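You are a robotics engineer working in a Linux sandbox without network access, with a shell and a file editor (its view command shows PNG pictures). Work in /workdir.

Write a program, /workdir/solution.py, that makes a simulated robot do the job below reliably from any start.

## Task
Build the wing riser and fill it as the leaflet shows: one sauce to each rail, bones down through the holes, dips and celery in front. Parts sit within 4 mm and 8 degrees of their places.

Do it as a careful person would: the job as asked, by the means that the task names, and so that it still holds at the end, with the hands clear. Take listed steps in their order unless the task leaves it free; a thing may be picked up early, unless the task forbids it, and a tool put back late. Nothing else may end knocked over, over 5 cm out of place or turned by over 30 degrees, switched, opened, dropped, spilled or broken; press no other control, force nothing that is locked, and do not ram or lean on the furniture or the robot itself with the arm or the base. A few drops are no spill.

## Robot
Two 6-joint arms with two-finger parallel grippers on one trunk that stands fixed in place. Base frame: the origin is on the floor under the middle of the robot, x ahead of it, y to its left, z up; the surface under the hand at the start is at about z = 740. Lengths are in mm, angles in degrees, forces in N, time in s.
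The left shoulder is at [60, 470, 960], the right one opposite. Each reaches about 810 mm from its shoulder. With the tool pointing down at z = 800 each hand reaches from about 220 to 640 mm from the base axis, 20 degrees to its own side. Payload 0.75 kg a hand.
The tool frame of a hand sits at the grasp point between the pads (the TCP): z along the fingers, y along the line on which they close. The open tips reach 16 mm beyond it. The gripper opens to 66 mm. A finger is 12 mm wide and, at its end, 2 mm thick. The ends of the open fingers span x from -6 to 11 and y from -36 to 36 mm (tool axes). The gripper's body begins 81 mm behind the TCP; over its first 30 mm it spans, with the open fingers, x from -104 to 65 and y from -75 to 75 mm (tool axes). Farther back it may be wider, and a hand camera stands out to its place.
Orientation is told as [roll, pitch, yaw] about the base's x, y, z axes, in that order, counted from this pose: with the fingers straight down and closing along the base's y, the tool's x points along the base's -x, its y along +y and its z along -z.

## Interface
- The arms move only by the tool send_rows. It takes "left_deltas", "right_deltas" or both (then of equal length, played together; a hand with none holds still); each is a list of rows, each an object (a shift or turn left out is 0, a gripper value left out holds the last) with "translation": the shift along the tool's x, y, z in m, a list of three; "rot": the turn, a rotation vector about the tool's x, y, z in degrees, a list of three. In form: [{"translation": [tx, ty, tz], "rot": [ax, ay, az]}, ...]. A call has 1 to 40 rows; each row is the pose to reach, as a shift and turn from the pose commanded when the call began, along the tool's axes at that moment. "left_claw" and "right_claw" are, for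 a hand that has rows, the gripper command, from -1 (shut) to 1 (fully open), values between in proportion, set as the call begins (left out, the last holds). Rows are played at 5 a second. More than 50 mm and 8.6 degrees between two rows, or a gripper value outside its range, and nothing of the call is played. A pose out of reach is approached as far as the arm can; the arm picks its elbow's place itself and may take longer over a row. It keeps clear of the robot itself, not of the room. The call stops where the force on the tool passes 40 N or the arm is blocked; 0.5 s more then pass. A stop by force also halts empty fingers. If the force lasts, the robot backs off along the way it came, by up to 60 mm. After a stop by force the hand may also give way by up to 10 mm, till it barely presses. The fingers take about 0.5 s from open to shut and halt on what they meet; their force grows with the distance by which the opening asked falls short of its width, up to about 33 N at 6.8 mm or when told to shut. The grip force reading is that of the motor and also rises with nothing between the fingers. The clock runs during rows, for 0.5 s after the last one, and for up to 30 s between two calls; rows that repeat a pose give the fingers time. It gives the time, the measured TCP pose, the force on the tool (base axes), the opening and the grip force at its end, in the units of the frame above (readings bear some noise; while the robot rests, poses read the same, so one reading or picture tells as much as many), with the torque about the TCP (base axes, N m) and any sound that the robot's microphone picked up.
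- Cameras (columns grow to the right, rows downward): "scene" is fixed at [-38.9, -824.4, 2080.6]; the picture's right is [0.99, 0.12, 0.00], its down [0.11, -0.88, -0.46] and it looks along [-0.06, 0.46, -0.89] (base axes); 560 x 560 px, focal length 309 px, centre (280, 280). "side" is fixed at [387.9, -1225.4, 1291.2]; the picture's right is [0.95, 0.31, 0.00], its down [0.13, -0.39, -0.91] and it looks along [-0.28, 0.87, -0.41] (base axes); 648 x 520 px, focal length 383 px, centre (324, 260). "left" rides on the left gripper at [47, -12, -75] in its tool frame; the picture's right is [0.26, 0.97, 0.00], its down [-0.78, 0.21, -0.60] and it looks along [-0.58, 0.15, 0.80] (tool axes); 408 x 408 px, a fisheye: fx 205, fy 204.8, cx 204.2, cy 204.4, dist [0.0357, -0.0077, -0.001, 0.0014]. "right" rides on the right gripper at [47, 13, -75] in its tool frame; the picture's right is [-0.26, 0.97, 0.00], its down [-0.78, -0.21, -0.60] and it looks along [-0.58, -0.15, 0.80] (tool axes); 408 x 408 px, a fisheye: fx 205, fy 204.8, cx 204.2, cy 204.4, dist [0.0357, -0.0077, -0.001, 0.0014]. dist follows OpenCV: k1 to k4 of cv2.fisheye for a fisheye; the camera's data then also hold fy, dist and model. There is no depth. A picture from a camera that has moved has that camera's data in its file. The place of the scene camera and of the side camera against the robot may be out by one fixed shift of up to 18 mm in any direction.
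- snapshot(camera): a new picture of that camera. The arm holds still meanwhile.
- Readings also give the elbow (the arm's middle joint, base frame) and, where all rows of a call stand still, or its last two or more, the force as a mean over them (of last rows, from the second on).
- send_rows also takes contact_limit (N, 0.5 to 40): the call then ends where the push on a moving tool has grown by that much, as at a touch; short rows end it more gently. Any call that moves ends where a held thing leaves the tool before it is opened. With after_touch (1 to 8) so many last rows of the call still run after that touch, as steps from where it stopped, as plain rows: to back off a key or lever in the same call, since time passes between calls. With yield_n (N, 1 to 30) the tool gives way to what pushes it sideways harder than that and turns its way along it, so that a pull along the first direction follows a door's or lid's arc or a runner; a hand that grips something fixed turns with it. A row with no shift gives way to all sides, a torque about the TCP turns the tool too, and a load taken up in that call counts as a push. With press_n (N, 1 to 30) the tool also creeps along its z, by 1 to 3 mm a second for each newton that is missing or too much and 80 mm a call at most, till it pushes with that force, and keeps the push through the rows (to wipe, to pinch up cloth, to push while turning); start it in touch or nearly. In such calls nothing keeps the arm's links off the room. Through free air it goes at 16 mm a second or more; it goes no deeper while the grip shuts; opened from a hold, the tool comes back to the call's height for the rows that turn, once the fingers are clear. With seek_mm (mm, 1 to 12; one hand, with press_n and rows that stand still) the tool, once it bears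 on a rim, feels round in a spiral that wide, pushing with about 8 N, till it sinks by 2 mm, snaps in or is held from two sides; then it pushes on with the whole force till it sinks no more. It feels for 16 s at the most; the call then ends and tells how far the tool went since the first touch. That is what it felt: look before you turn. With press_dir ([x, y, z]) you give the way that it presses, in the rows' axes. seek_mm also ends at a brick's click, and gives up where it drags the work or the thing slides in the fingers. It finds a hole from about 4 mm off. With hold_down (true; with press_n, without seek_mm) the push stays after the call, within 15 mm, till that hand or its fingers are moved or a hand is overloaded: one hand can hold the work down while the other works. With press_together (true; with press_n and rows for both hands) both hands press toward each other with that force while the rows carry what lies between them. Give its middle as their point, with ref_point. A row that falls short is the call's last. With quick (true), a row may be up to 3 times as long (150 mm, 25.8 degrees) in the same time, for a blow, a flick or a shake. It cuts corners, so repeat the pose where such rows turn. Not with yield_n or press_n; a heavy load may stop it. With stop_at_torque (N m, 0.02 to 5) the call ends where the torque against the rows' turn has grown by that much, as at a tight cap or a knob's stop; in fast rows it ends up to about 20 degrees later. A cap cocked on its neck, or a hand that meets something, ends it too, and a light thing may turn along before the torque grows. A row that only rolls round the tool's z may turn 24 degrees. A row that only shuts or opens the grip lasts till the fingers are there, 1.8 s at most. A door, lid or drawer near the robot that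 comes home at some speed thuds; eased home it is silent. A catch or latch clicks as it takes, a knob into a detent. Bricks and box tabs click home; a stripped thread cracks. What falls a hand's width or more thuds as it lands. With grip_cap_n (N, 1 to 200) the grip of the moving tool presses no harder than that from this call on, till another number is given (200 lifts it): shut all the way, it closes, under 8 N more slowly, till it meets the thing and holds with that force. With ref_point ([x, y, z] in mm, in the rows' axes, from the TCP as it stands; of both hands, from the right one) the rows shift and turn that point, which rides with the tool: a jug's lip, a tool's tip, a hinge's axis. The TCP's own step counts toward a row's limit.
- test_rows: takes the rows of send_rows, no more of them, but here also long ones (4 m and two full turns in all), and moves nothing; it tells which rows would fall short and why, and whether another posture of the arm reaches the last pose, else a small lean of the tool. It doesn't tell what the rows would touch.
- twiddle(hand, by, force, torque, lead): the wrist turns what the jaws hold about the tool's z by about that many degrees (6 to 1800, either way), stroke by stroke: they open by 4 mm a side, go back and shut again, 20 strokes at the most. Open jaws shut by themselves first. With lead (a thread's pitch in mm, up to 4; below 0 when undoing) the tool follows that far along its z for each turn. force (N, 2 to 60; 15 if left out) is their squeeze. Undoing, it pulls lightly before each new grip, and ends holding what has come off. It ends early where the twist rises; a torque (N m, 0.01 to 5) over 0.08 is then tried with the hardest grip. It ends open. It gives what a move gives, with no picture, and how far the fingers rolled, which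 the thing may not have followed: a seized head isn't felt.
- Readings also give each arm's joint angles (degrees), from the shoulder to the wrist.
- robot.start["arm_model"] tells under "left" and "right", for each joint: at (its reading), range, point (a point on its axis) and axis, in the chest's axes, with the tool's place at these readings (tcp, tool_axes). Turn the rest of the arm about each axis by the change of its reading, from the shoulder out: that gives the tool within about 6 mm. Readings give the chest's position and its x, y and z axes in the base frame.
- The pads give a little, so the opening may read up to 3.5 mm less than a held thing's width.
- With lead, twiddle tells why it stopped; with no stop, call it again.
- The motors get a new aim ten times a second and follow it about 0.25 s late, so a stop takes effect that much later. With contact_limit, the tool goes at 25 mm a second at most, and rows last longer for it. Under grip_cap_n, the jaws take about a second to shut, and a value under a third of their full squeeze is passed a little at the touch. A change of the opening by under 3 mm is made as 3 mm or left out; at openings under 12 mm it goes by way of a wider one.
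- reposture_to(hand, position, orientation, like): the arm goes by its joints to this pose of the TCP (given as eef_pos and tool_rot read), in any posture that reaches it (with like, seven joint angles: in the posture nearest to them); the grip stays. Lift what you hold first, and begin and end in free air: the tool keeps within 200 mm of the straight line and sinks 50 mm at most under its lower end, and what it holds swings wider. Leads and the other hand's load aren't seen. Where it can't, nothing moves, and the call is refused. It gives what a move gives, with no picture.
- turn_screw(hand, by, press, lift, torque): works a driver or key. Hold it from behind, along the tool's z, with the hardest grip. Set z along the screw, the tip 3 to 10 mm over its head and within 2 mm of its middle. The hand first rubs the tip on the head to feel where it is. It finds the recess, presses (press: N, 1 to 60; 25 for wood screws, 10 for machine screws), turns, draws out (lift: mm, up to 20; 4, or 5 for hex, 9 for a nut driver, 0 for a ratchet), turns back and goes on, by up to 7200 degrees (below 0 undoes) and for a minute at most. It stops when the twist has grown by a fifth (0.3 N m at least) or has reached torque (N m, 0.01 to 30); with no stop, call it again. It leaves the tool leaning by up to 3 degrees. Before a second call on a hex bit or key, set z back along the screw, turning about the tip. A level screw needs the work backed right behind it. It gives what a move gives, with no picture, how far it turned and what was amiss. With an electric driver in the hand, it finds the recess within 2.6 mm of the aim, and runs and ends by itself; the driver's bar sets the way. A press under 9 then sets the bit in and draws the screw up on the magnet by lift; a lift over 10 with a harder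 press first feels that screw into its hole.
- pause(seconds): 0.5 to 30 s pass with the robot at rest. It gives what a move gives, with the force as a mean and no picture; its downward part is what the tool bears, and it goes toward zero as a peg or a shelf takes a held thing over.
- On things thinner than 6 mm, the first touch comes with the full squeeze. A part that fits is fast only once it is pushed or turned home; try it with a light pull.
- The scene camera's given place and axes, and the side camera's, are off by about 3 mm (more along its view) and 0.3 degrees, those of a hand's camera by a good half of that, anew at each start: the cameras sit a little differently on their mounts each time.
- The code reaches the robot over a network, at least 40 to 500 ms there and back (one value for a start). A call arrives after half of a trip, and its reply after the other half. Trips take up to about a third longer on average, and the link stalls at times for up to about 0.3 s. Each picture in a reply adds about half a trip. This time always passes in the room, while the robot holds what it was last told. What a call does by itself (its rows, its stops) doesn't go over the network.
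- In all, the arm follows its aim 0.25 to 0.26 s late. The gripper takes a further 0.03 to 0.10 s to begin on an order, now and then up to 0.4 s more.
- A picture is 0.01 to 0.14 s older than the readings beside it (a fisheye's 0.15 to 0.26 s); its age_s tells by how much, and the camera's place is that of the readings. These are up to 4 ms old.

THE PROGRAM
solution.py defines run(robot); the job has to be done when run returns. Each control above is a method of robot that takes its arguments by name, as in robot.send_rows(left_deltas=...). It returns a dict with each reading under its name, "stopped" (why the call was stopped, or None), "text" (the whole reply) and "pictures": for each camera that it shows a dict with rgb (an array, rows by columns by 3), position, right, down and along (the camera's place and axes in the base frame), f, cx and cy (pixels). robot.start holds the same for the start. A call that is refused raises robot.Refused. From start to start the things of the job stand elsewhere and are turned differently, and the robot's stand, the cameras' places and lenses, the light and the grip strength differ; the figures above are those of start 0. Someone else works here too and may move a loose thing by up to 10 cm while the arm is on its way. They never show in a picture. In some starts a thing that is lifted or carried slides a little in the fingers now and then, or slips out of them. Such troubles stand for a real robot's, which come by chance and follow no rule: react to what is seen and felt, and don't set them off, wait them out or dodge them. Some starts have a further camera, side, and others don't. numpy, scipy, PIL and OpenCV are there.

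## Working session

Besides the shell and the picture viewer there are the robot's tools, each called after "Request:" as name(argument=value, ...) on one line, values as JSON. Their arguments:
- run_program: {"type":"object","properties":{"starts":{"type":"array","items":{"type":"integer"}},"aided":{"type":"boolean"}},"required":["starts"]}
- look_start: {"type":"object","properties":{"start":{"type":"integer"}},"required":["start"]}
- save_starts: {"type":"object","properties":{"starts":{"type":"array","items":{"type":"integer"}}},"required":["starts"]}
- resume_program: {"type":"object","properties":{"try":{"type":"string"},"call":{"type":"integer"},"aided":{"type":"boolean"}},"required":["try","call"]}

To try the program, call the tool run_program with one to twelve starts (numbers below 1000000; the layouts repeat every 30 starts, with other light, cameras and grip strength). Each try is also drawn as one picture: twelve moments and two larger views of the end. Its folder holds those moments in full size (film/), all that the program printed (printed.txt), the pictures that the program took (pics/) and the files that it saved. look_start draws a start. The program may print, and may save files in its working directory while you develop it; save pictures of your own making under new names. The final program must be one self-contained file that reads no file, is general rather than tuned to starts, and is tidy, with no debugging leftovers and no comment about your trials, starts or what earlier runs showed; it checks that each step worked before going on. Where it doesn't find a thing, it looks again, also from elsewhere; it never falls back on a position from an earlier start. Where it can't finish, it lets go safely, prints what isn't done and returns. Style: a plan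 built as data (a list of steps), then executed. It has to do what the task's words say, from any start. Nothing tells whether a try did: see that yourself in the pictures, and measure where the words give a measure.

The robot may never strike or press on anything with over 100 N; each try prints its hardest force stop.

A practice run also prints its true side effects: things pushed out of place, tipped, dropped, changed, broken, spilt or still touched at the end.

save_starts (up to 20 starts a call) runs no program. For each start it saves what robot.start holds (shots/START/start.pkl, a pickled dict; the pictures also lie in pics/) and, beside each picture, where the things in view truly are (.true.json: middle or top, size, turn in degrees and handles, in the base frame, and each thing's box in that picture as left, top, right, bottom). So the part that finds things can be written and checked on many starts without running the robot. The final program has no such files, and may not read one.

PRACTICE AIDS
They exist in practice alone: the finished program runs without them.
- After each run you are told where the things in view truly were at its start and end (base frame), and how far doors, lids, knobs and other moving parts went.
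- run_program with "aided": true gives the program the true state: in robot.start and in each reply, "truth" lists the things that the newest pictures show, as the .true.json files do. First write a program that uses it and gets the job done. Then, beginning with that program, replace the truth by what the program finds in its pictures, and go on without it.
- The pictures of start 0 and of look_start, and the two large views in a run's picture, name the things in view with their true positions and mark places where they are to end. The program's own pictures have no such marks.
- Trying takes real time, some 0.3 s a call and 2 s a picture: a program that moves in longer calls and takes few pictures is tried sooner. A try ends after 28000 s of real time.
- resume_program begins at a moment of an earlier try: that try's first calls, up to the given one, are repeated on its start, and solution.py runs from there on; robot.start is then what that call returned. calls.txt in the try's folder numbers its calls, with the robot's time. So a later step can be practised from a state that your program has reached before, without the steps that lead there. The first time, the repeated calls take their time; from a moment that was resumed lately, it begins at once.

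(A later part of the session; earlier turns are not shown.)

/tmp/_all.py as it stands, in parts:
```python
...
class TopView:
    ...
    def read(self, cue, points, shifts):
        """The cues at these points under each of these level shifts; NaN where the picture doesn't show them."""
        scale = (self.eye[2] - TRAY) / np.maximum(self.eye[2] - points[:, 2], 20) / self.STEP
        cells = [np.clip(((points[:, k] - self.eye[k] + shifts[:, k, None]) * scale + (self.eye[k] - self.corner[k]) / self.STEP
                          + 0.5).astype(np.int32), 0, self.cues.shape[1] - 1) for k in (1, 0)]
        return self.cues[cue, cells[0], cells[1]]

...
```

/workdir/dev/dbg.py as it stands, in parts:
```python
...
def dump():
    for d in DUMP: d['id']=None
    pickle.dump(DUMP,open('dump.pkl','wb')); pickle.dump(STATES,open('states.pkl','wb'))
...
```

```bash
cd /workdir; cat src/k_job.py; for f in ed dbg ex7 ex9 load dv ev; do echo "#### $f"; cat dev/$f.py; done
```

```text
# ---------------------------------------------------------------- the job

Step = namedtuple("Step", "kind colour place")
Transfer = namedtuple("Transfer", "cost thing picker grip placer second_grip meeting_pose turn")


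def build_plan(board):
    """The leaflet's steps, with each part's place on the board; of like places, the one hardest to reach comes first."""
    def hardest_first(places):
        return sorted(places, key=lambda place: -min(np.linalg.norm(apply(board, place) - shoulder(hand)) for hand in SIDE))

    rails = [np.array([RISER_X + (k - 1) * STEP_RUN, 0, top - GROOVE_DEPTH]) for k, top in enumerate(STEP_TOPS)]
    plan = [("pan", None, (RISER_X, 0, 0))]
    plan += [("side", None, (RISER_X, y, -GROOVE_DEPTH)) for y in (-GROOVE_Y, GROOVE_Y)]
    plan += [("rail", None, place) for place in rails]
    for colour, rail in zip(("yellow", "brown", "red"), rails[::-1]):
        holes = [rail + (0, k * HOLE_PITCH, RAIL_THICKNESS + MEAT_SEAT) for k in (0, 1, -1)]
        plan += [("lollipop", colour, place) for place in hardest_first(holes)]
    plan += [("cup", colour, (FRONT_X, k * POCKET_PITCH, -POCKET_DEPTH)) for k, colour in ((1, "pale"), (0, "red"), (-1, "green"))]
    plan += [("celery", None, (FRONT_X, y, -POCKET_DEPTH)) for y in (CELERY_Y, -CELERY_Y)]
    return [Step(kind, colour, pose(place)) for kind, colour, place in plan]


class Job(Finder):
    """Chooses a part, a hand and a grip for each step, and carries it out."""

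    def placed(self, kind):
        return [thing for thing in self.world.things if thing.kind == kind and thing.step]

    def carriers(self, step):
        if step.kind == "rail":
            return self.placed("side")
        if step.kind == "lollipop":
            return [rail for rail in self.placed("rail") if abs(rail.step.place[0, 3] - step.place[0, 3]) < 1]
        return [self.board]

    def seat(self, step):
        """Where a step's part belongs, going by where the parts that carry it have been seen."""
        place = step.place
        if step.kind == "rail":
            right, left = [apply(side.local @ inverse(side.step.place), place[:3, 3] + Y * side.step.place[1, 3])
                           for side in sorted(self.carriers(step), key=lambda side: side.step.place[1, 3])]
            place = frame(Z, left - right, (left + right) / 2)
        if step.kind == "lollipop":
            rail = self.carriers(step)[0]
            holes = apply(rail.local, [(0, k * HOLE_PITCH, RAIL_THICKNESS + MEAT_SEAT) for k in (-1, 0, 1)])
            place = pose(min(holes, key=lambda hole: np.linalg.norm(hole - place[:3, 3])))
        return self.world.where(self.board) @ place

    def candidates(self, step):
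        """The parts worth planning for: the nearest rail, and of food the piece that suits the place's distance."""
        world = self.world
        free = [t for t in world.things if (t.kind, t.colour) == step[:2] and not t.step]
        if step.kind == "rail":
            return [min(free, key=lambda thing: world.where(thing)[0, 3])]
        if step.kind == "lollipop":
            def far(where):
                return np.linalg.norm(where[:3, 3] - shoulder("right"))
            rank = sum(far(self.seat(other)) < far(self.seat(step)) - 1 for other in self.todo if other[:2] == step[:2])
            return [sorted(free, key=lambda thing: far(world.where(thing)))[min(rank, len(free) - 1)]]
        return free

    def transfers(self, step, thing):
        world, kind, scene, seat = self.world, KINDS[thing.kind], self.things_scene([thing]), self.seat(step)
        where = world.where(thing)
        sources = {hand: Site(world, hand, thing, where, kind.lift, scene) for hand in SIDE}
        targets = {hand: Site(world, hand, thing, shifted(seat, Z * kind.drop), kind.entry - kind.drop, scene) for hand in SIDE}
        easiest = np.inf
        for hand in SIDE:
            cost, g = choose_grip(sources[hand], targets[hand])
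            easiest = min(easiest, cost)
            first = sources[hand].turn(g)
            yield Transfer(cost, thing, hand, sources[hand].grip(g), hand, None, None, targets[hand].turn(g) @ inverse(first))
        for hand in SIDE if easiest > 2 else ():
            source, target = sources[hand], targets[OTHER[hand]]
            cost, g, h, taking, meeting_pose = choose_handover(world, thing, source, target, scene)
            if np.isfinite(cost):
                first = source.turn(g)
                second = target.grips[h]._replace(pose=first @ taking)
                yield Transfer(cost + 2, thing, hand, source.grip(g), OTHER[hand], second, meeting_pose @ inverse(first),
                               target.grip(h).pose @ inverse(second.pose))

    def carry_out(self, step):
        way = min((way for thing in self.candidates(step) for way in self.transfers(step, thing)), key=lambda way: way.cost)
        self.note_way(way)
        if np.isinf(way.cost):
            raise Trouble(f"no hand can bring the {way.thing} to its place")
        self.rest(OTHER[way.picker])
        self.pick_up(way.picker, way.thing, way.grip)
        if way.placer != way.picker:
            self.hand_over(way.picker, way.thing, way.second_grip, way.meeting_pose)
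        self.put_down(way.placer, way.thing, lambda: self.seat(step) @ way.turn, self.carriers(step))
        way.thing.step = step


#### ed
def sub(p,a,b):
    p='/workdir/'+(p if '/' in p else 'src/'+p); s=open(p).read(); assert s.count(a)>=1,(p,a); open(p,'w').write(s.replace(a,b))
def cut(p,a,z,b):
    "replace from a up to (not including) z; z None = end"
    p='/workdir/'+(p if '/' in p else 'src/'+p); s=open(p).read(); i=s.index(a); j=len(s) if z is None else s.index(z,i+1); open(p,'w').write(s[:i]+b+s[j:])
#### dbg
import pickle,time,sys
np.set_printoptions(precision=1,suppress=True,linewidth=170)
class Proxy:
    def __init__(s,r): s.r=r; s.calls=0; s.truth={}; s.Refused=r.Refused; s.start=r.start; s.pics=0
    def __getattr__(s,n):
        f=getattr(s.r,n)
        def g(**k):
            s.calls+=1; out=f(**k)
            if 'truth' in out: s.truth=out['truth']
            if n=='snapshot': s.pics+=1
            if out.get('stopped'): log('  STOP',s.calls,out['stopped'])
            odd=[l for l in out.get('text','').split('\n') if l and not l.startswith(('time','left_','right_','chest','every row','picture','camera')) and n!='snapshot']
            if odd and not out.get('stopped'): log('  TEXT',s.calls,n,' | '.join(odd)[:200])
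            return out
        return g
DUMP=[]
_observe=World.observe
def observe(self,hand,picture,thing,*a,**k):
    before=inverse(self.camera(hand))@self.where(thing)
    m,ok=_observe(self,hand,picture,thing,*a,**k)
    d=DUMP[-1]; d['res'].append((0,str(thing),ok,m.seen,m.edges,m.inside,m.misfit,m.twist,before))
    record(self,hand)
    return m,ok
_picture=Rig.picture
def picture(self,hand):
    p=_picture(self,hand); W=self.world
    DUMP.append(dict(hand=hand,jpg=cv2.imencode('.png',p.rgb)[1],width=W.widths[hand],mount=W.mount(hand),res=[],call=ROBOT.calls,grey=self.greys[hand],lens=(p.focal,p.centre,p.dist),joints=dict(W.joints)))
    record(W,hand); return p
Rig.picture=picture
def record(self,hand):
    d=DUMP[-1]
    d['things']=[(t.kind,t.colour,inverse(self.camera(hand))@self.where(t)) for t in self.things]; d['camera']=self.camera(hand)
    d['other']=(self.widths[OTHER[hand]],inverse(self.camera(hand))@self.tool(OTHER[hand]))
World.observe=observe
GREYS={}
def dump():
    for d in DUMP: d['id']=None
    pickle.dump(DUMP,open('dump.pkl','wb')); pickle.dump(STATES,open('states.pkl','wb'))
COL={'lemon':'yellow','barbecue':'brown','buffalo':'red'}
def tlist(t): return t['things'] if isinstance(t,dict) else t
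def vs_truth(W,thing):
    T=[t for t in tlist(ROBOT.truth) if {'lollipop':'lolli'}.get(thing.kind,thing.kind) in t['name']]
    if not T: return ''
    P=W.where(thing); c=apply(P,{'side':(0,0,58.5),'rail':(0,0,5),'pan':(0,0,8),'lollipop':(0,0,-22.8),'board':(0,0,-8)}.get(thing.kind,(0,0,0)))
    t=min(T,key=lambda t:np.linalg.norm(t['centre']-c))
    return 'est-true %s tilt %.1f/%s yaw %.1f/%s'%(c-t['centre'],angle(P[:3,2],Z),t['tilt'],bearing(P[:3,0])-90,t['yaw'])
LOGF=None
def log(*a):
    global LOGF
    LOGF=LOGF or open('log.txt','w',buffering=1); print(*a,file=LOGF)
def note_state(self,tag,hand,thing,seat):
    W=self.world; d=twist_of(inverse(seat)@W.where(thing)); off=W.where(thing)[:3,3]-seat[:3,3]
    log('   c%d p%d %s off %s rot %s w%.1f F%s'%(ROBOT.calls,len(DUMP)-1,tag,off,d[:3],W.widths[hand],np.round(self.reply[hand+'_ft_force'])),vs_truth(W,thing) if tag=='free' else '')
STATES=[]
def snap(job,tag):
    W=job.world; ix=lambda n:W.things.index(n) if isinstance(n,Thing) else n
    STATES.append(dict(tag=tag,call=ROBOT.calls,mounts=W.mounts,joints=dict(W.joints),errors={h:e.copy() for h,e in W.errors.items()},cov=W.covariance.astype(np.float64).copy(),widths=dict(W.widths),back=job.back,states=[t.states for t in W.things],fixtures=[p for _,p in W.fixtures],greys=job.greys,
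      things=[(t.kind,t.colour,ix(t.parent),t.local.copy(),tuple(t.step) if t.step else None) for t in W.things],todo=[tuple(s) for s in getattr(job,'todo',[])],command=dict(job.command),way=dict(job.way),bias={h:b.copy() for h,b in job.bias.items()}))
def note_way(self,way):
    W=self.world; snap(self,str(way.thing))
    if np.isinf(way.cost): return
    T=W.where(way.thing)@way.grip.pose
    log('#%d c%d p%d t%.0f cpu%.0f %s %s>%s cost %.1f lean %.0f at %s'%(len(STATES)-1,ROBOT.calls,len(DUMP),self.reply['time'],time.process_time(),way.thing,way.picker[0],way.placer[0],way.cost,angle(T[:3,2],-Z),way.grip.pose[:3,3]))
Worker.note_state=note_state; Worker.note_way=note_way

def note_guess(self,thing,score,fit): log('   p%d guess %s %s s%.2f n%d e%.2f i%.2f m%.0f'%(len(DUMP)-1,thing,thing.local[:2,3].round(),score,*fit[2:]))
Finder.note_guess=note_guess
#### ex7
import traceback
def run(robot):
    global ROBOT
    ROBOT=Proxy(robot); job=Job(ROBOT); GREYS.update(job.greys); W=job.world
    from_truth(W,tlist(robot.start['truth'])); job.board=W.things[0]
    job.back=max(t.local[0,3] for t in W.things if t.kind=='rail')+70
    try:
        for h in SIDE: job.follow(h,[REST])
        for h in SIDE:
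            for az in (-70,0,70):
                c=W.where(job.board)[:3,3]
                way=rot(Z*az)@unit((c-shoulder(h))*[1,1,0])*.6-Z
                job.go_and_see(h,c-Y*SIDE[h]*40+Z*5,230,lambda w:3*w@unit(way))
                job.look(h,job.board)
            job.rest(h)
        job.todo=build_plan(W.where(job.board))[:NSTEPS]
        while job.todo:
            job.carry_out(job.todo[0]); job.todo.pop(0)
    except Exception as e: log(traceback.format_exc()); print(len(job.todo),'left:',repr(e)); snap(job,'end')
    dump()
NSTEPS=16
#### ex9
import traceback
def run(robot):
    global ROBOT
    ROBOT=Proxy(robot); job=Job(ROBOT); W=job.world
    try:
        for h in SIDE: job.rest(h)
        job.find_board(); log('board',ROBOT.calls,len(DUMP),W.where(job.board)[:3,3],bearing(W.where(job.board)[:3,0])); snap(job,'board')
        job.find_parts()
        print(len(DUMP),'missing',[str(t) for t in job.missing],'weak',[str(t) for t in W.things[1:] if t.views<2],'cpu %.0f'%time.process_time())
    except Exception as e: log(traceback.format_exc()); print(repr(e))
    snap(job,'end'); dump()
#### load
import glob,os,pickle,sys
_src=''.join(open(f).read() for f in sorted(glob.glob('/workdir/src/[a-z]_*.py')))
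open('/tmp/_all.py','w').write(_src)
exec(compile(_src,'/tmp/_all.py','exec'))
np.set_printoptions(precision=2,suppress=True,linewidth=170)
def save(im,f='/tmp/v.png'): cv2.imwrite(f,np.ascontiguousarray(im[...,::-1]))
def tile(ims,c):
    ims=list(ims)+[ims[0]*0]*(-len(ims)%c); return np.vstack([np.hstack(ims[i:i+c]) for i in range(0,len(ims),c)])
def read_tool(r,h): return pose(r[h+'_eef_pos'],Rotation.from_euler('xyz',r[h+'_tool_rot'],degrees=True).as_matrix()@FINGERS_DOWN)
def read_q(r,h): return solve(h,read_tool(r,h))
def cam_pose(p):
    U,_,V=np.linalg.svd(np.c_[p['right'],p['down'],p['along']]); return pose(p['position'],U@V)
def things(r):
    t=r['truth']; return t['things'] if isinstance(t,dict) else t
def overlay(pic,bodies,s=2,color=(0,255,0),im=None):
    if im is None:
        im=cv2.resize(pic.rgb,None,fx=s,fy=s,interpolation=cv2.INTER_CUBIC)
        c,_=cv2.findContours(cv2.resize(pic.clear,None,fx=s,fy=s).astype(np.uint8),cv2.RETR_LIST,cv2.CHAIN_APPROX_NONE); cv2.drawContours(im,c,-1,(0,120,255),1)
    for i,(sh,M) in enumerate(bodies):
        o=Outline(pic,sh,M,bodies[:i]+bodies[i+1:],np.eye(6)*.01)
        if o.count>=6:
            for u in o.pixels: cv2.circle(im,tuple(np.round(((u+.5)*s-.5)*16).astype(int).tolist()),10 if s>1.5 else 4,color,-1,cv2.LINE_AA,4)
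    return im
def new_world(st):
    return World({h:inverse(read_tool(st,h))@cam_pose(st['pictures'][h]) for h in SIDE},{h:read_q(st,h) for h in SIDE})
def greys(st): return {h:grey_point(st['pictures'][h]['rgb']) for h in SIDE}

def make_shape(k,c): return board_shape() if k=='board' else KINDS[k].shape(*([c] if c else []))
def restore(run,i=-1):
    S=pickle.load(open(sorted(glob.glob(f'/workdir/runs/{run}*/states.pkl'))[-1],'rb'))[i]
    W=World(S['mounts'],S['joints']); W.errors=S['errors']; W.widths=S['widths']
    for k,c,p,l,st in S['things']: t=W.add(k,make_shape(k,c),c); t.local=l; t.step=Step(*st) if st else None
    for t,(k,c,p,l,st) in zip(W.things,S['things']): t.parent=W.things[p] if isinstance(p,int) else p
    W.fixtures=[(rests_shape(),p) for p in S.get('fixtures',[])]
    W.covariance=S['cov']
    for t,st in zip(W.things,S.get('states',[])): t.states=st
    job=Job.__new__(Job); job.world=W; job.back=S['back']; job.floor=TRAY; job.board=W.things[0]; job.todo=[Step(*s) for s in S['todo']]
    return job

def _add(W,k,sh,c=None): t=W.create(k,sh,c); W.things.append(t); return t
World.add=_add
#### dv
# dv.py RUN idx... : overlays from dump.pkl ; no idx: list
from load import *
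import functools
@functools.lru_cache(None)
def shp(k,c): return board_shape() if k=='board' else KINDS[k].shape(*([c] if c else []))
def pic_of(d):
    f,c,dist=d['lens']; return Picture(dict(rgb=cv2.imdecode(d['jpg'],1),f=f[0],fy=f[1],cx=c[0],cy=c[1],dist=dist),d['grey'],d['mount'],d['width'])
def getrun(r): return pickle.load(open(sorted(glob.glob(f'/workdir/runs/{r}*/dump.pkl'))[-1],'rb'))
def line(i,d): return '%d c%d %s '%(i,d['call'],d['hand'][0])+' '.join('%s%s(%d %.2f %.2f %.0f)'%('' if r[2] else '!',r[1].replace(' lollipop','L').replace(' ',''),*r[3:7]) for r in d['res'])
if __name__=='__main__':
    D=getrun(sys.argv[1]); a=sys.argv[2:]
    if a and ':' in a[0]:
        lo,hi=a[0].split(':')
        for i in range(len(D))[int(lo or 0):int(hi or 9999)]: print(line(i,D[i]))
    else:
        ims=[]; s=1.25 if len(a)>2 else 2
        for i in map(int,a):
            d=D[i]; print(line(i,d)); p=pic_of(d); im=overlay(p,[(shp(k,c),M) for k,c,M in d['things']],s)[::-1,::-1].copy(); cv2.putText(im,str(i),(3,14),0,.5,(255,255,0),1); ims.append(im)
        save(tile(ims,min(3,len(ims))))
#### ev
from load import *
import json,re
COL={'lemon':'yellow','barbecue':'brown','buffalo':'red'}
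def truth(s):
    T=json.load(open(f'/workdir/shots/{s%30}/pics/000_scene.true.json'))['things']; out=[]
    for t in T:
        k=[k for k in ('board','pan','side','rail','lollipop') if k in t['name']][0]; c=np.array(t['centre'],float)
        if k=='lollipop': c=c+23*heading(t['yaw']+90)
        out.append((k,COL.get(t['name'].split()[0]),c,t['yaw']+90))
    return out
if __name__=='__main__':
  for r in sorted(glob.glob(f'/workdir/runs/{sys.argv[1]}*')):
    s=int(r.split('start')[1]); T=truth(s); W=restore(os.path.basename(r)).world; o=[]
    for t in W.things:
        C=[u for u in T if u[:2]==(t.kind,t.colour)]; P=W.where(t)
        if C:
            u=min(C,key=lambda u:np.linalg.norm(u[2][:2]-P[:2,3])); y=wrap(bearing(P[:3,2 if t.kind=='lollipop' else 0])-u[3]); y=(y+90)%180-90 if t.kind in('pan','rail') else y
            if np.abs(P[:2,3]-u[2][:2]).max()>2.5 or abs(y)>2.5: o.append('%s %s y%.0f'%(t,(P[:2,3]-u[2][:2]).round(),y))
        else: o.append('%s %s'%(str(t)[:3],P[:3,3].round().astype(int)))
    print(s,'; '.join(o))
    if len(sys.argv)>2:
      for l in open(r+'/log.txt'):
        m=re.match(r' +p(\d+) guess (.*) \[ *(\S+) +(\S+) *\] (.*)',l)
        if m and re.search(sys.argv[2],m[2]):
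            nm=m[2].split(); C=[u for u in T if u[0]==nm[-1] and (len(nm)==1 or u[1]==nm[0])]; p=np.array([float(m[3]),float(m[4])])
            if not C: C=[(0,0,W.where(t)[:3,3]) for t in W.things if str(t)==m[2]]
            d=min([np.linalg.norm(u[2][:2]-p) for u in C]+[999]); e=float(re.search(r'e(\S+)',m[5])[1])
            if d<12 or e>.6: print('     ','T' if d<12 else 'F',m[1],m[2],m[5],end='')
      print()
```

```bash
cd /workdir/dev; python3 dv.py 015_start1/ 0:14 2>/dev/null || python3 - <<'E'
import re
s=open('/workdir/dev/dv.py').read()
s=s.replace("f'/workdir/runs/{r}*/dump.pkl'","f'/workdir/runs/{r}/dump.pkl'")
open('/workdir/dev/dv.py','w').write(s)
s=open('/workdir/dev/load.py').read()
s=s.replace("f'/workdir/runs/{run}*/states.pkl'","f'/workdir/runs/{run}/states.pkl'")
open('/workdir/dev/load.py','w').write(s)
E
python3 dv.py 015_start1 0:10; python3 dv.py 015_start1 0 1 2 3 4 5; python3 ev.py 015
```

```text
0 c9 l board(425 0.89 0.99 0)
1 c12 l board(394 0.82 0.99 1)
2 c15 l board(384 0.85 0.99 3)
3 c18 l board(418 0.84 0.99 0)
4 c23 r board(429 0.80 0.97 3)
5 c26 r board(404 0.85 0.98 2)
6 c29 r board(410 0.73 0.96 4)
7 c32 r board(411 0.86 0.98 1)
8 c37 l side(109 0.88 1.00 1) pan(111 0.86 1.00 3) rail(128 0.79 0.97 0) side(101 0.72 1.00 2)
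9 c40 l !side(11 0.82 0.94 0) pan(46 0.98 1.00 0) rail(185 1.00 1.00 5) side(36 0.81 0.95 5) board(159 0.92 0.89 4) rail(150 0.73 1.00 0)
0 c9 l board(425 0.89 0.99 0)
1 c12 l board(394 0.82 0.99 1)
2 c15 l board(384 0.85 0.99 3)
3 c18 l board(418 0.84 0.99 0)
4 c23 r board(429 0.80 0.97 3)
5 c26 r board(404 0.85 0.98 2)
1 board [-1.  4.] y1; side [-6.  4.] y1; pan [-3.  4.] y0; rail [-4.  5.] y0; side [-4.  4.] y1; rail [-4.  6.] y0; rail [-4.  5.] y0; red [ 380 -435  745]; yellow lollipop [3. 2.] y1; gre [ 520 -446  745]; brown lollipop [3. 3.] y1; pal [ 451 -442  746]; red lollipop [3. 4.] y1; brown lollipop [3. 3.] y1; yellow lollipop [3. 4.] y0; yellow lollipop [2. 4.] y1; red lollipop [4. 4.] y0; cel [ 606 -474  744]; cel [ 609 -434  743]; red lollipop [1. 3.] y2; brown lollipop [3. 5.] y1
11 rail [ 3. -2.] y-0; rail [ 3. -1.] y-0; rail [ 4. -2.] y-0; red [ 339 -299  745]; pal [ 409 -298  744]; red lollipop [ 1. -3.] y0; red lollipop [ 1. -3.] y-0; brown lollipop [ 3. -3.] y-0; gre [ 479 -296  745]; cel [ 566 -275  743]; cel [ 566 -315  743]; pan [-3. -8.] y-0
15 rail [1. 3.] y-0; red [ 442 -279  745]; yellow lollipop [3. 1.] y-1; brown lollipop [3. 1.] y0; red lollipop [3. 1.] y-0; brown lollipop [3. 1.] y0; gre [ 582 -276  745]; cel [ 670 -293  744]; yellow lollipop [3. 2.] y0; cel [ 669 -253  745]; brown lollipop [3. 2.] y-1; red lollipop [3. 1.] y-0; pal [ 511 -278  745]; side [-0.  2.] y-180
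18 board [ 9. -1.] y-1; pan [10. -0.] y-0; rail [11. -1.] y-0; rail [10. -1.] y-0; side [11. -0.] y0; red [ 393 -444  745]; pal [ 463 -443  745]; red lollipop [ 9. -1.] y-0; brown lollipop [10. -0.] y-0; yellow lollipop [ 9. -0.] y-1; brown lollipop [ 9. -1.] y-0; gre [ 532 -441  745]; yellow lollipop [ 9. -1.] y-1; red lollipop [10. -1.] y-1; brown lollipop [ 9. -1.] y-1; yellow lollipop [ 9. -2.] y-1; cel [ 620 -460  743]; cel [ 619 -418  743]; red lollipop [ 8. -1.] y-1; rail [11. -1.] y-0; side [11. -0.] y-0
28 board [2. 5.] y-0; side [-1.  5.] y1; pan [-0.  5.] y0; rail [-1.  5.] y0; rail [-0.  6.] y0; rail [-1.  6.] y0; pal [ 464 -408  747]; red [ 395 -410  745]; yellow lollipop [4. 4.] y1; red lollipop [4. 5.] y1; gre [ 535 -409  745]; red lollipop [3. 5.] y-0; yellow lollipop [3. 5.] y0; brown lollipop [3. 4.] y0; yellow lollipop [3. 5.] y0; brown lollipop [4. 5.] y-0; cel [ 622 -429  744]; brown lollipop [4. 5.] y0; red lollipop [3. 5.] y-0; cel [ 622 -389  743]; side [-1.  5.] y0
4 board [10. -2.] y-0; side [11.  0.] y0; rail [11. -1.] y-0; side [11. -0.] y0; pan [11. -1.] y0; rail [11. -2.] y-0; rail [11. -1.] y0; red [ 396 -387  745]; yellow lollipop [10. -2.] y1; pal [ 468 -387  744]; red lollipop [11. -1.] y2; yellow lollipop [10. -2.] y-0; brown lollipop [10. -2.] y1; red lollipop [10. -1.] y-1; brown lollipop [10. -2.] y-0; brown lollipop [10. -2.] y-1; cel [ 624 -407  743]; cel [ 624 -366  743]; red lollipop [10. -2.] y0; yellow lollipop [10. -2.] y-1; gre [ 536 -387  745]
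```

View /tmp/v.png

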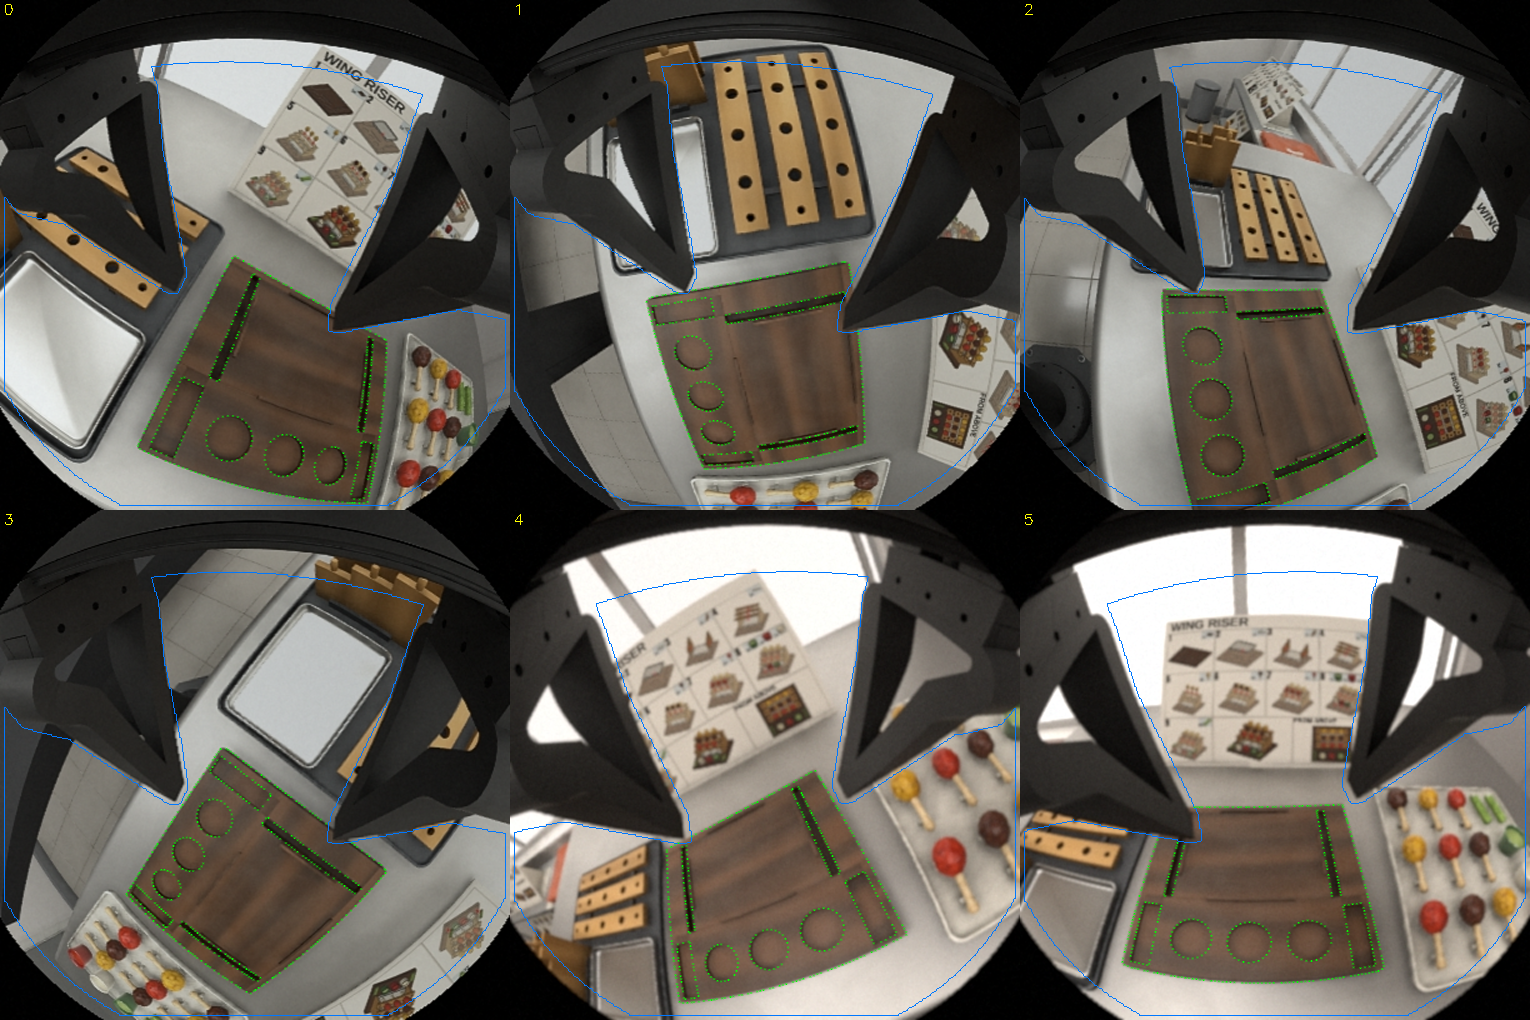

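```bash
cd /workdir/dev; python3 ev.py 015 side | grep -v '^[0-9]' | cut -c1-700; python3 dv.py 015_start15 8:14 | cut -c1-200; python3 dv.py 015_start15 8 9 10 11 12 18
```

```text
      T 8 side s0.80 n109 e0.88 i1.00 m1      T 8 side s0.59 n101 e0.72 i1.00 m2
      T 8 side s0.52 n75 e0.63 i1.00 m8      T 8 side s0.40 n95 e0.42 i0.99 m2      F 9 side s0.44 n86 e0.67 i1.00 m8      F 10 side s0.45 n49 e0.73 i0.92 m2      T 12 side s0.50 n85 e0.55 i1.00 m2      T 12 side s0.40 n98 e0.39 i0.99 m6      F 18 side s0.71 n88 e0.69 i1.00 m6      T 18 side s0.71 n92 e0.79 i1.00 m1      T 18 side s0.63 n104 e0.68 i0.99 m1      T 18 side s0.61 n103 e0.52 i0.89 m1      T 21 side s0.45 n118 e0.47 i1.00 m5      T 21 side s0.34 n110 e0.34 i0.88 m3      F 22 side s0.66 n86 e0.91 i1.00 m11      T 28 side s0.38 n106 e0.37 i0.94 m4      T 31 side s0.63 n100 e0.72 i1.00 m4      T 32 side s0.51 n101 e0.45 i1.00 m2      T 32 side s0.49 n82 e0.48 i0.97 m2
      T 8 side s0.72 n87 e0.82 i0.99 m8      T 8 side s0.55 n89 e0.62 i1.00 m2      T 11 side s0.68 n71 e0.80 i0.99 m1      T 12 side s0.55 n107 e0.58 i0.99 m2      T 12 side s0.42 n103 e0.43 i1.00 m11      T 12 side s0.39 n112 e0.46 i0.95 m13      T 18 side s0.72 n65 e0.85 i0.98 m1      T 18 side s0.63 n55 e0.84 i0.99 m3
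      T 8 side s0.62 n72 e0.75 i1.00 m2      T 8 side s0.61 n61 e0.93 i1.00 m4      T 9 side s0.39 n69 e0.57 i1.00 m3      T 10 side s0.46 n55 e0.75 i1.00 m2      T 11 side s0.52 n104 e0.59 i1.00 m2      F 18 side s0.57 n81 e0.81 i0.91 m3      T 21 side s0.55 n98 e0.57 i0.89 m2      F 21 side s0.49 n100 e0.66 i1.00 m1      F 22 side s0.73 n101 e0.84 i0.99 m3      F 29 side s0.43 n67 e0.64 i0.95 m0      T 31 side s0.64 n97 e0.76 i1.00 m1
      T 8 side s0.79 n115 e0.84 i1.00 m5      T 8 side s0.57 n109 e0.69 i1.00 m3      T 8 side s0.41 n107 e0.45 i0.76 m3      T 11 side s0.51 n104 e0.55 i1.00 m1      T 12 side s0.39 n96 e0.41 i0.99 m7      T 12 side s0.35 n91 e0.23 i0.99 m1      F 18 side s0.72 n94 e0.61 i0.98 m5      F 18 side s0.57 n73 e0.75 i1.00 m7      T 21 side s0.64 n104 e0.60 i1.00 m2      T 21 side s0.57 n98 e0.36 i0.96 m2      T 22 side s0.68 n115 e0.79 i0.99 m2      T 28 side s0.35 n94 e0.39 i0.95 m1      F 29 side s0.40 n49 e0.65 i0.85 m0      T 31 side s0.55 n99 e0.75 i0.99 m1
      T 8 side s0.74 n108 e0.86 i0.99 m3      F 8 side s0.68 n98 e0.70 i1.00 m2
8 c37 l pan(98 0.98 1.00 1) side(87 0.82 0.99 8)
9 c40 l pan(72 1.00 1.00 2) !side(55 0.47 1.00 3) board(114 0.95 0.93 8) rail(143 0.78 1.00 0) rail(125 0.87 1.00 2) rail(154 0.71 0.99 0)
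10 c43 l pan(38 0.82 1.00 1) rail(128 0.77 1.00 38) rail(90 0.80 1.00 6) rail(144 0.68 1.00 13)
11 c46 l pan(49 1.00 1.00 0) !rail(75 0.25 1.00 1) side(71 0.80 0.99 1)
12 c49 l pan(103 0.96 1.00 3) rail(135 0.71 1.00 1) rail(102 0.66 1.00 5) board(82 0.94 0.96 1) rail(143 0.75 1.00 5) !side(101 0.19 0.74 3)
13 c54 r redcup(34 0.94 0.96 1) yellowL(44 0.98 0.95 1) redL(41 0.76 0.95 0) brownL(45 0.82 0.91 0) yellowL(35 0.86 0.91 0) redL(34 0.88 0.93 1) brownL(35 0.71 0.82 0)
8 c37 l pan(98 0.98 1.00 1) side(87 0.82 0.99 8)
9 c40 l pan(72 1.00 1.00 2) !side(55 0.47 1.00 3) board(114 0.95 0.93 8) rail(143 0.78 1.00 0) rail(125 0.87 1.00 2) rail(154 0.71 0.99 0)
10 c43 l pan(38 0.82 1.00 1) rail(128 0.77 1.00 38) rail(90 0.80 1.00 6) rail(144 0.68 1.00 13)
11 c46 l pan(49 1.00 1.00 0) !rail(75 0.25 1.00 1) side(71 0.80 0.99 1)
12 c49 l pan(103 0.96 1.00 3) rail(135 0.71 1.00 1) rail(102 0.66 1.00 5) board(82 0.94 0.96 1) rail(143 0.75 1.00 5) !side(101 0.19 0.74 3)
18 c71 l pan(92 0.95 1.00 2) !rail(86 0.50 0.99 2) rail(90 0.68 0.98 2) rail(83 0.70 1.00 3) side(65 0.85 0.98 1) side(55 0.84 0.99 3)
```

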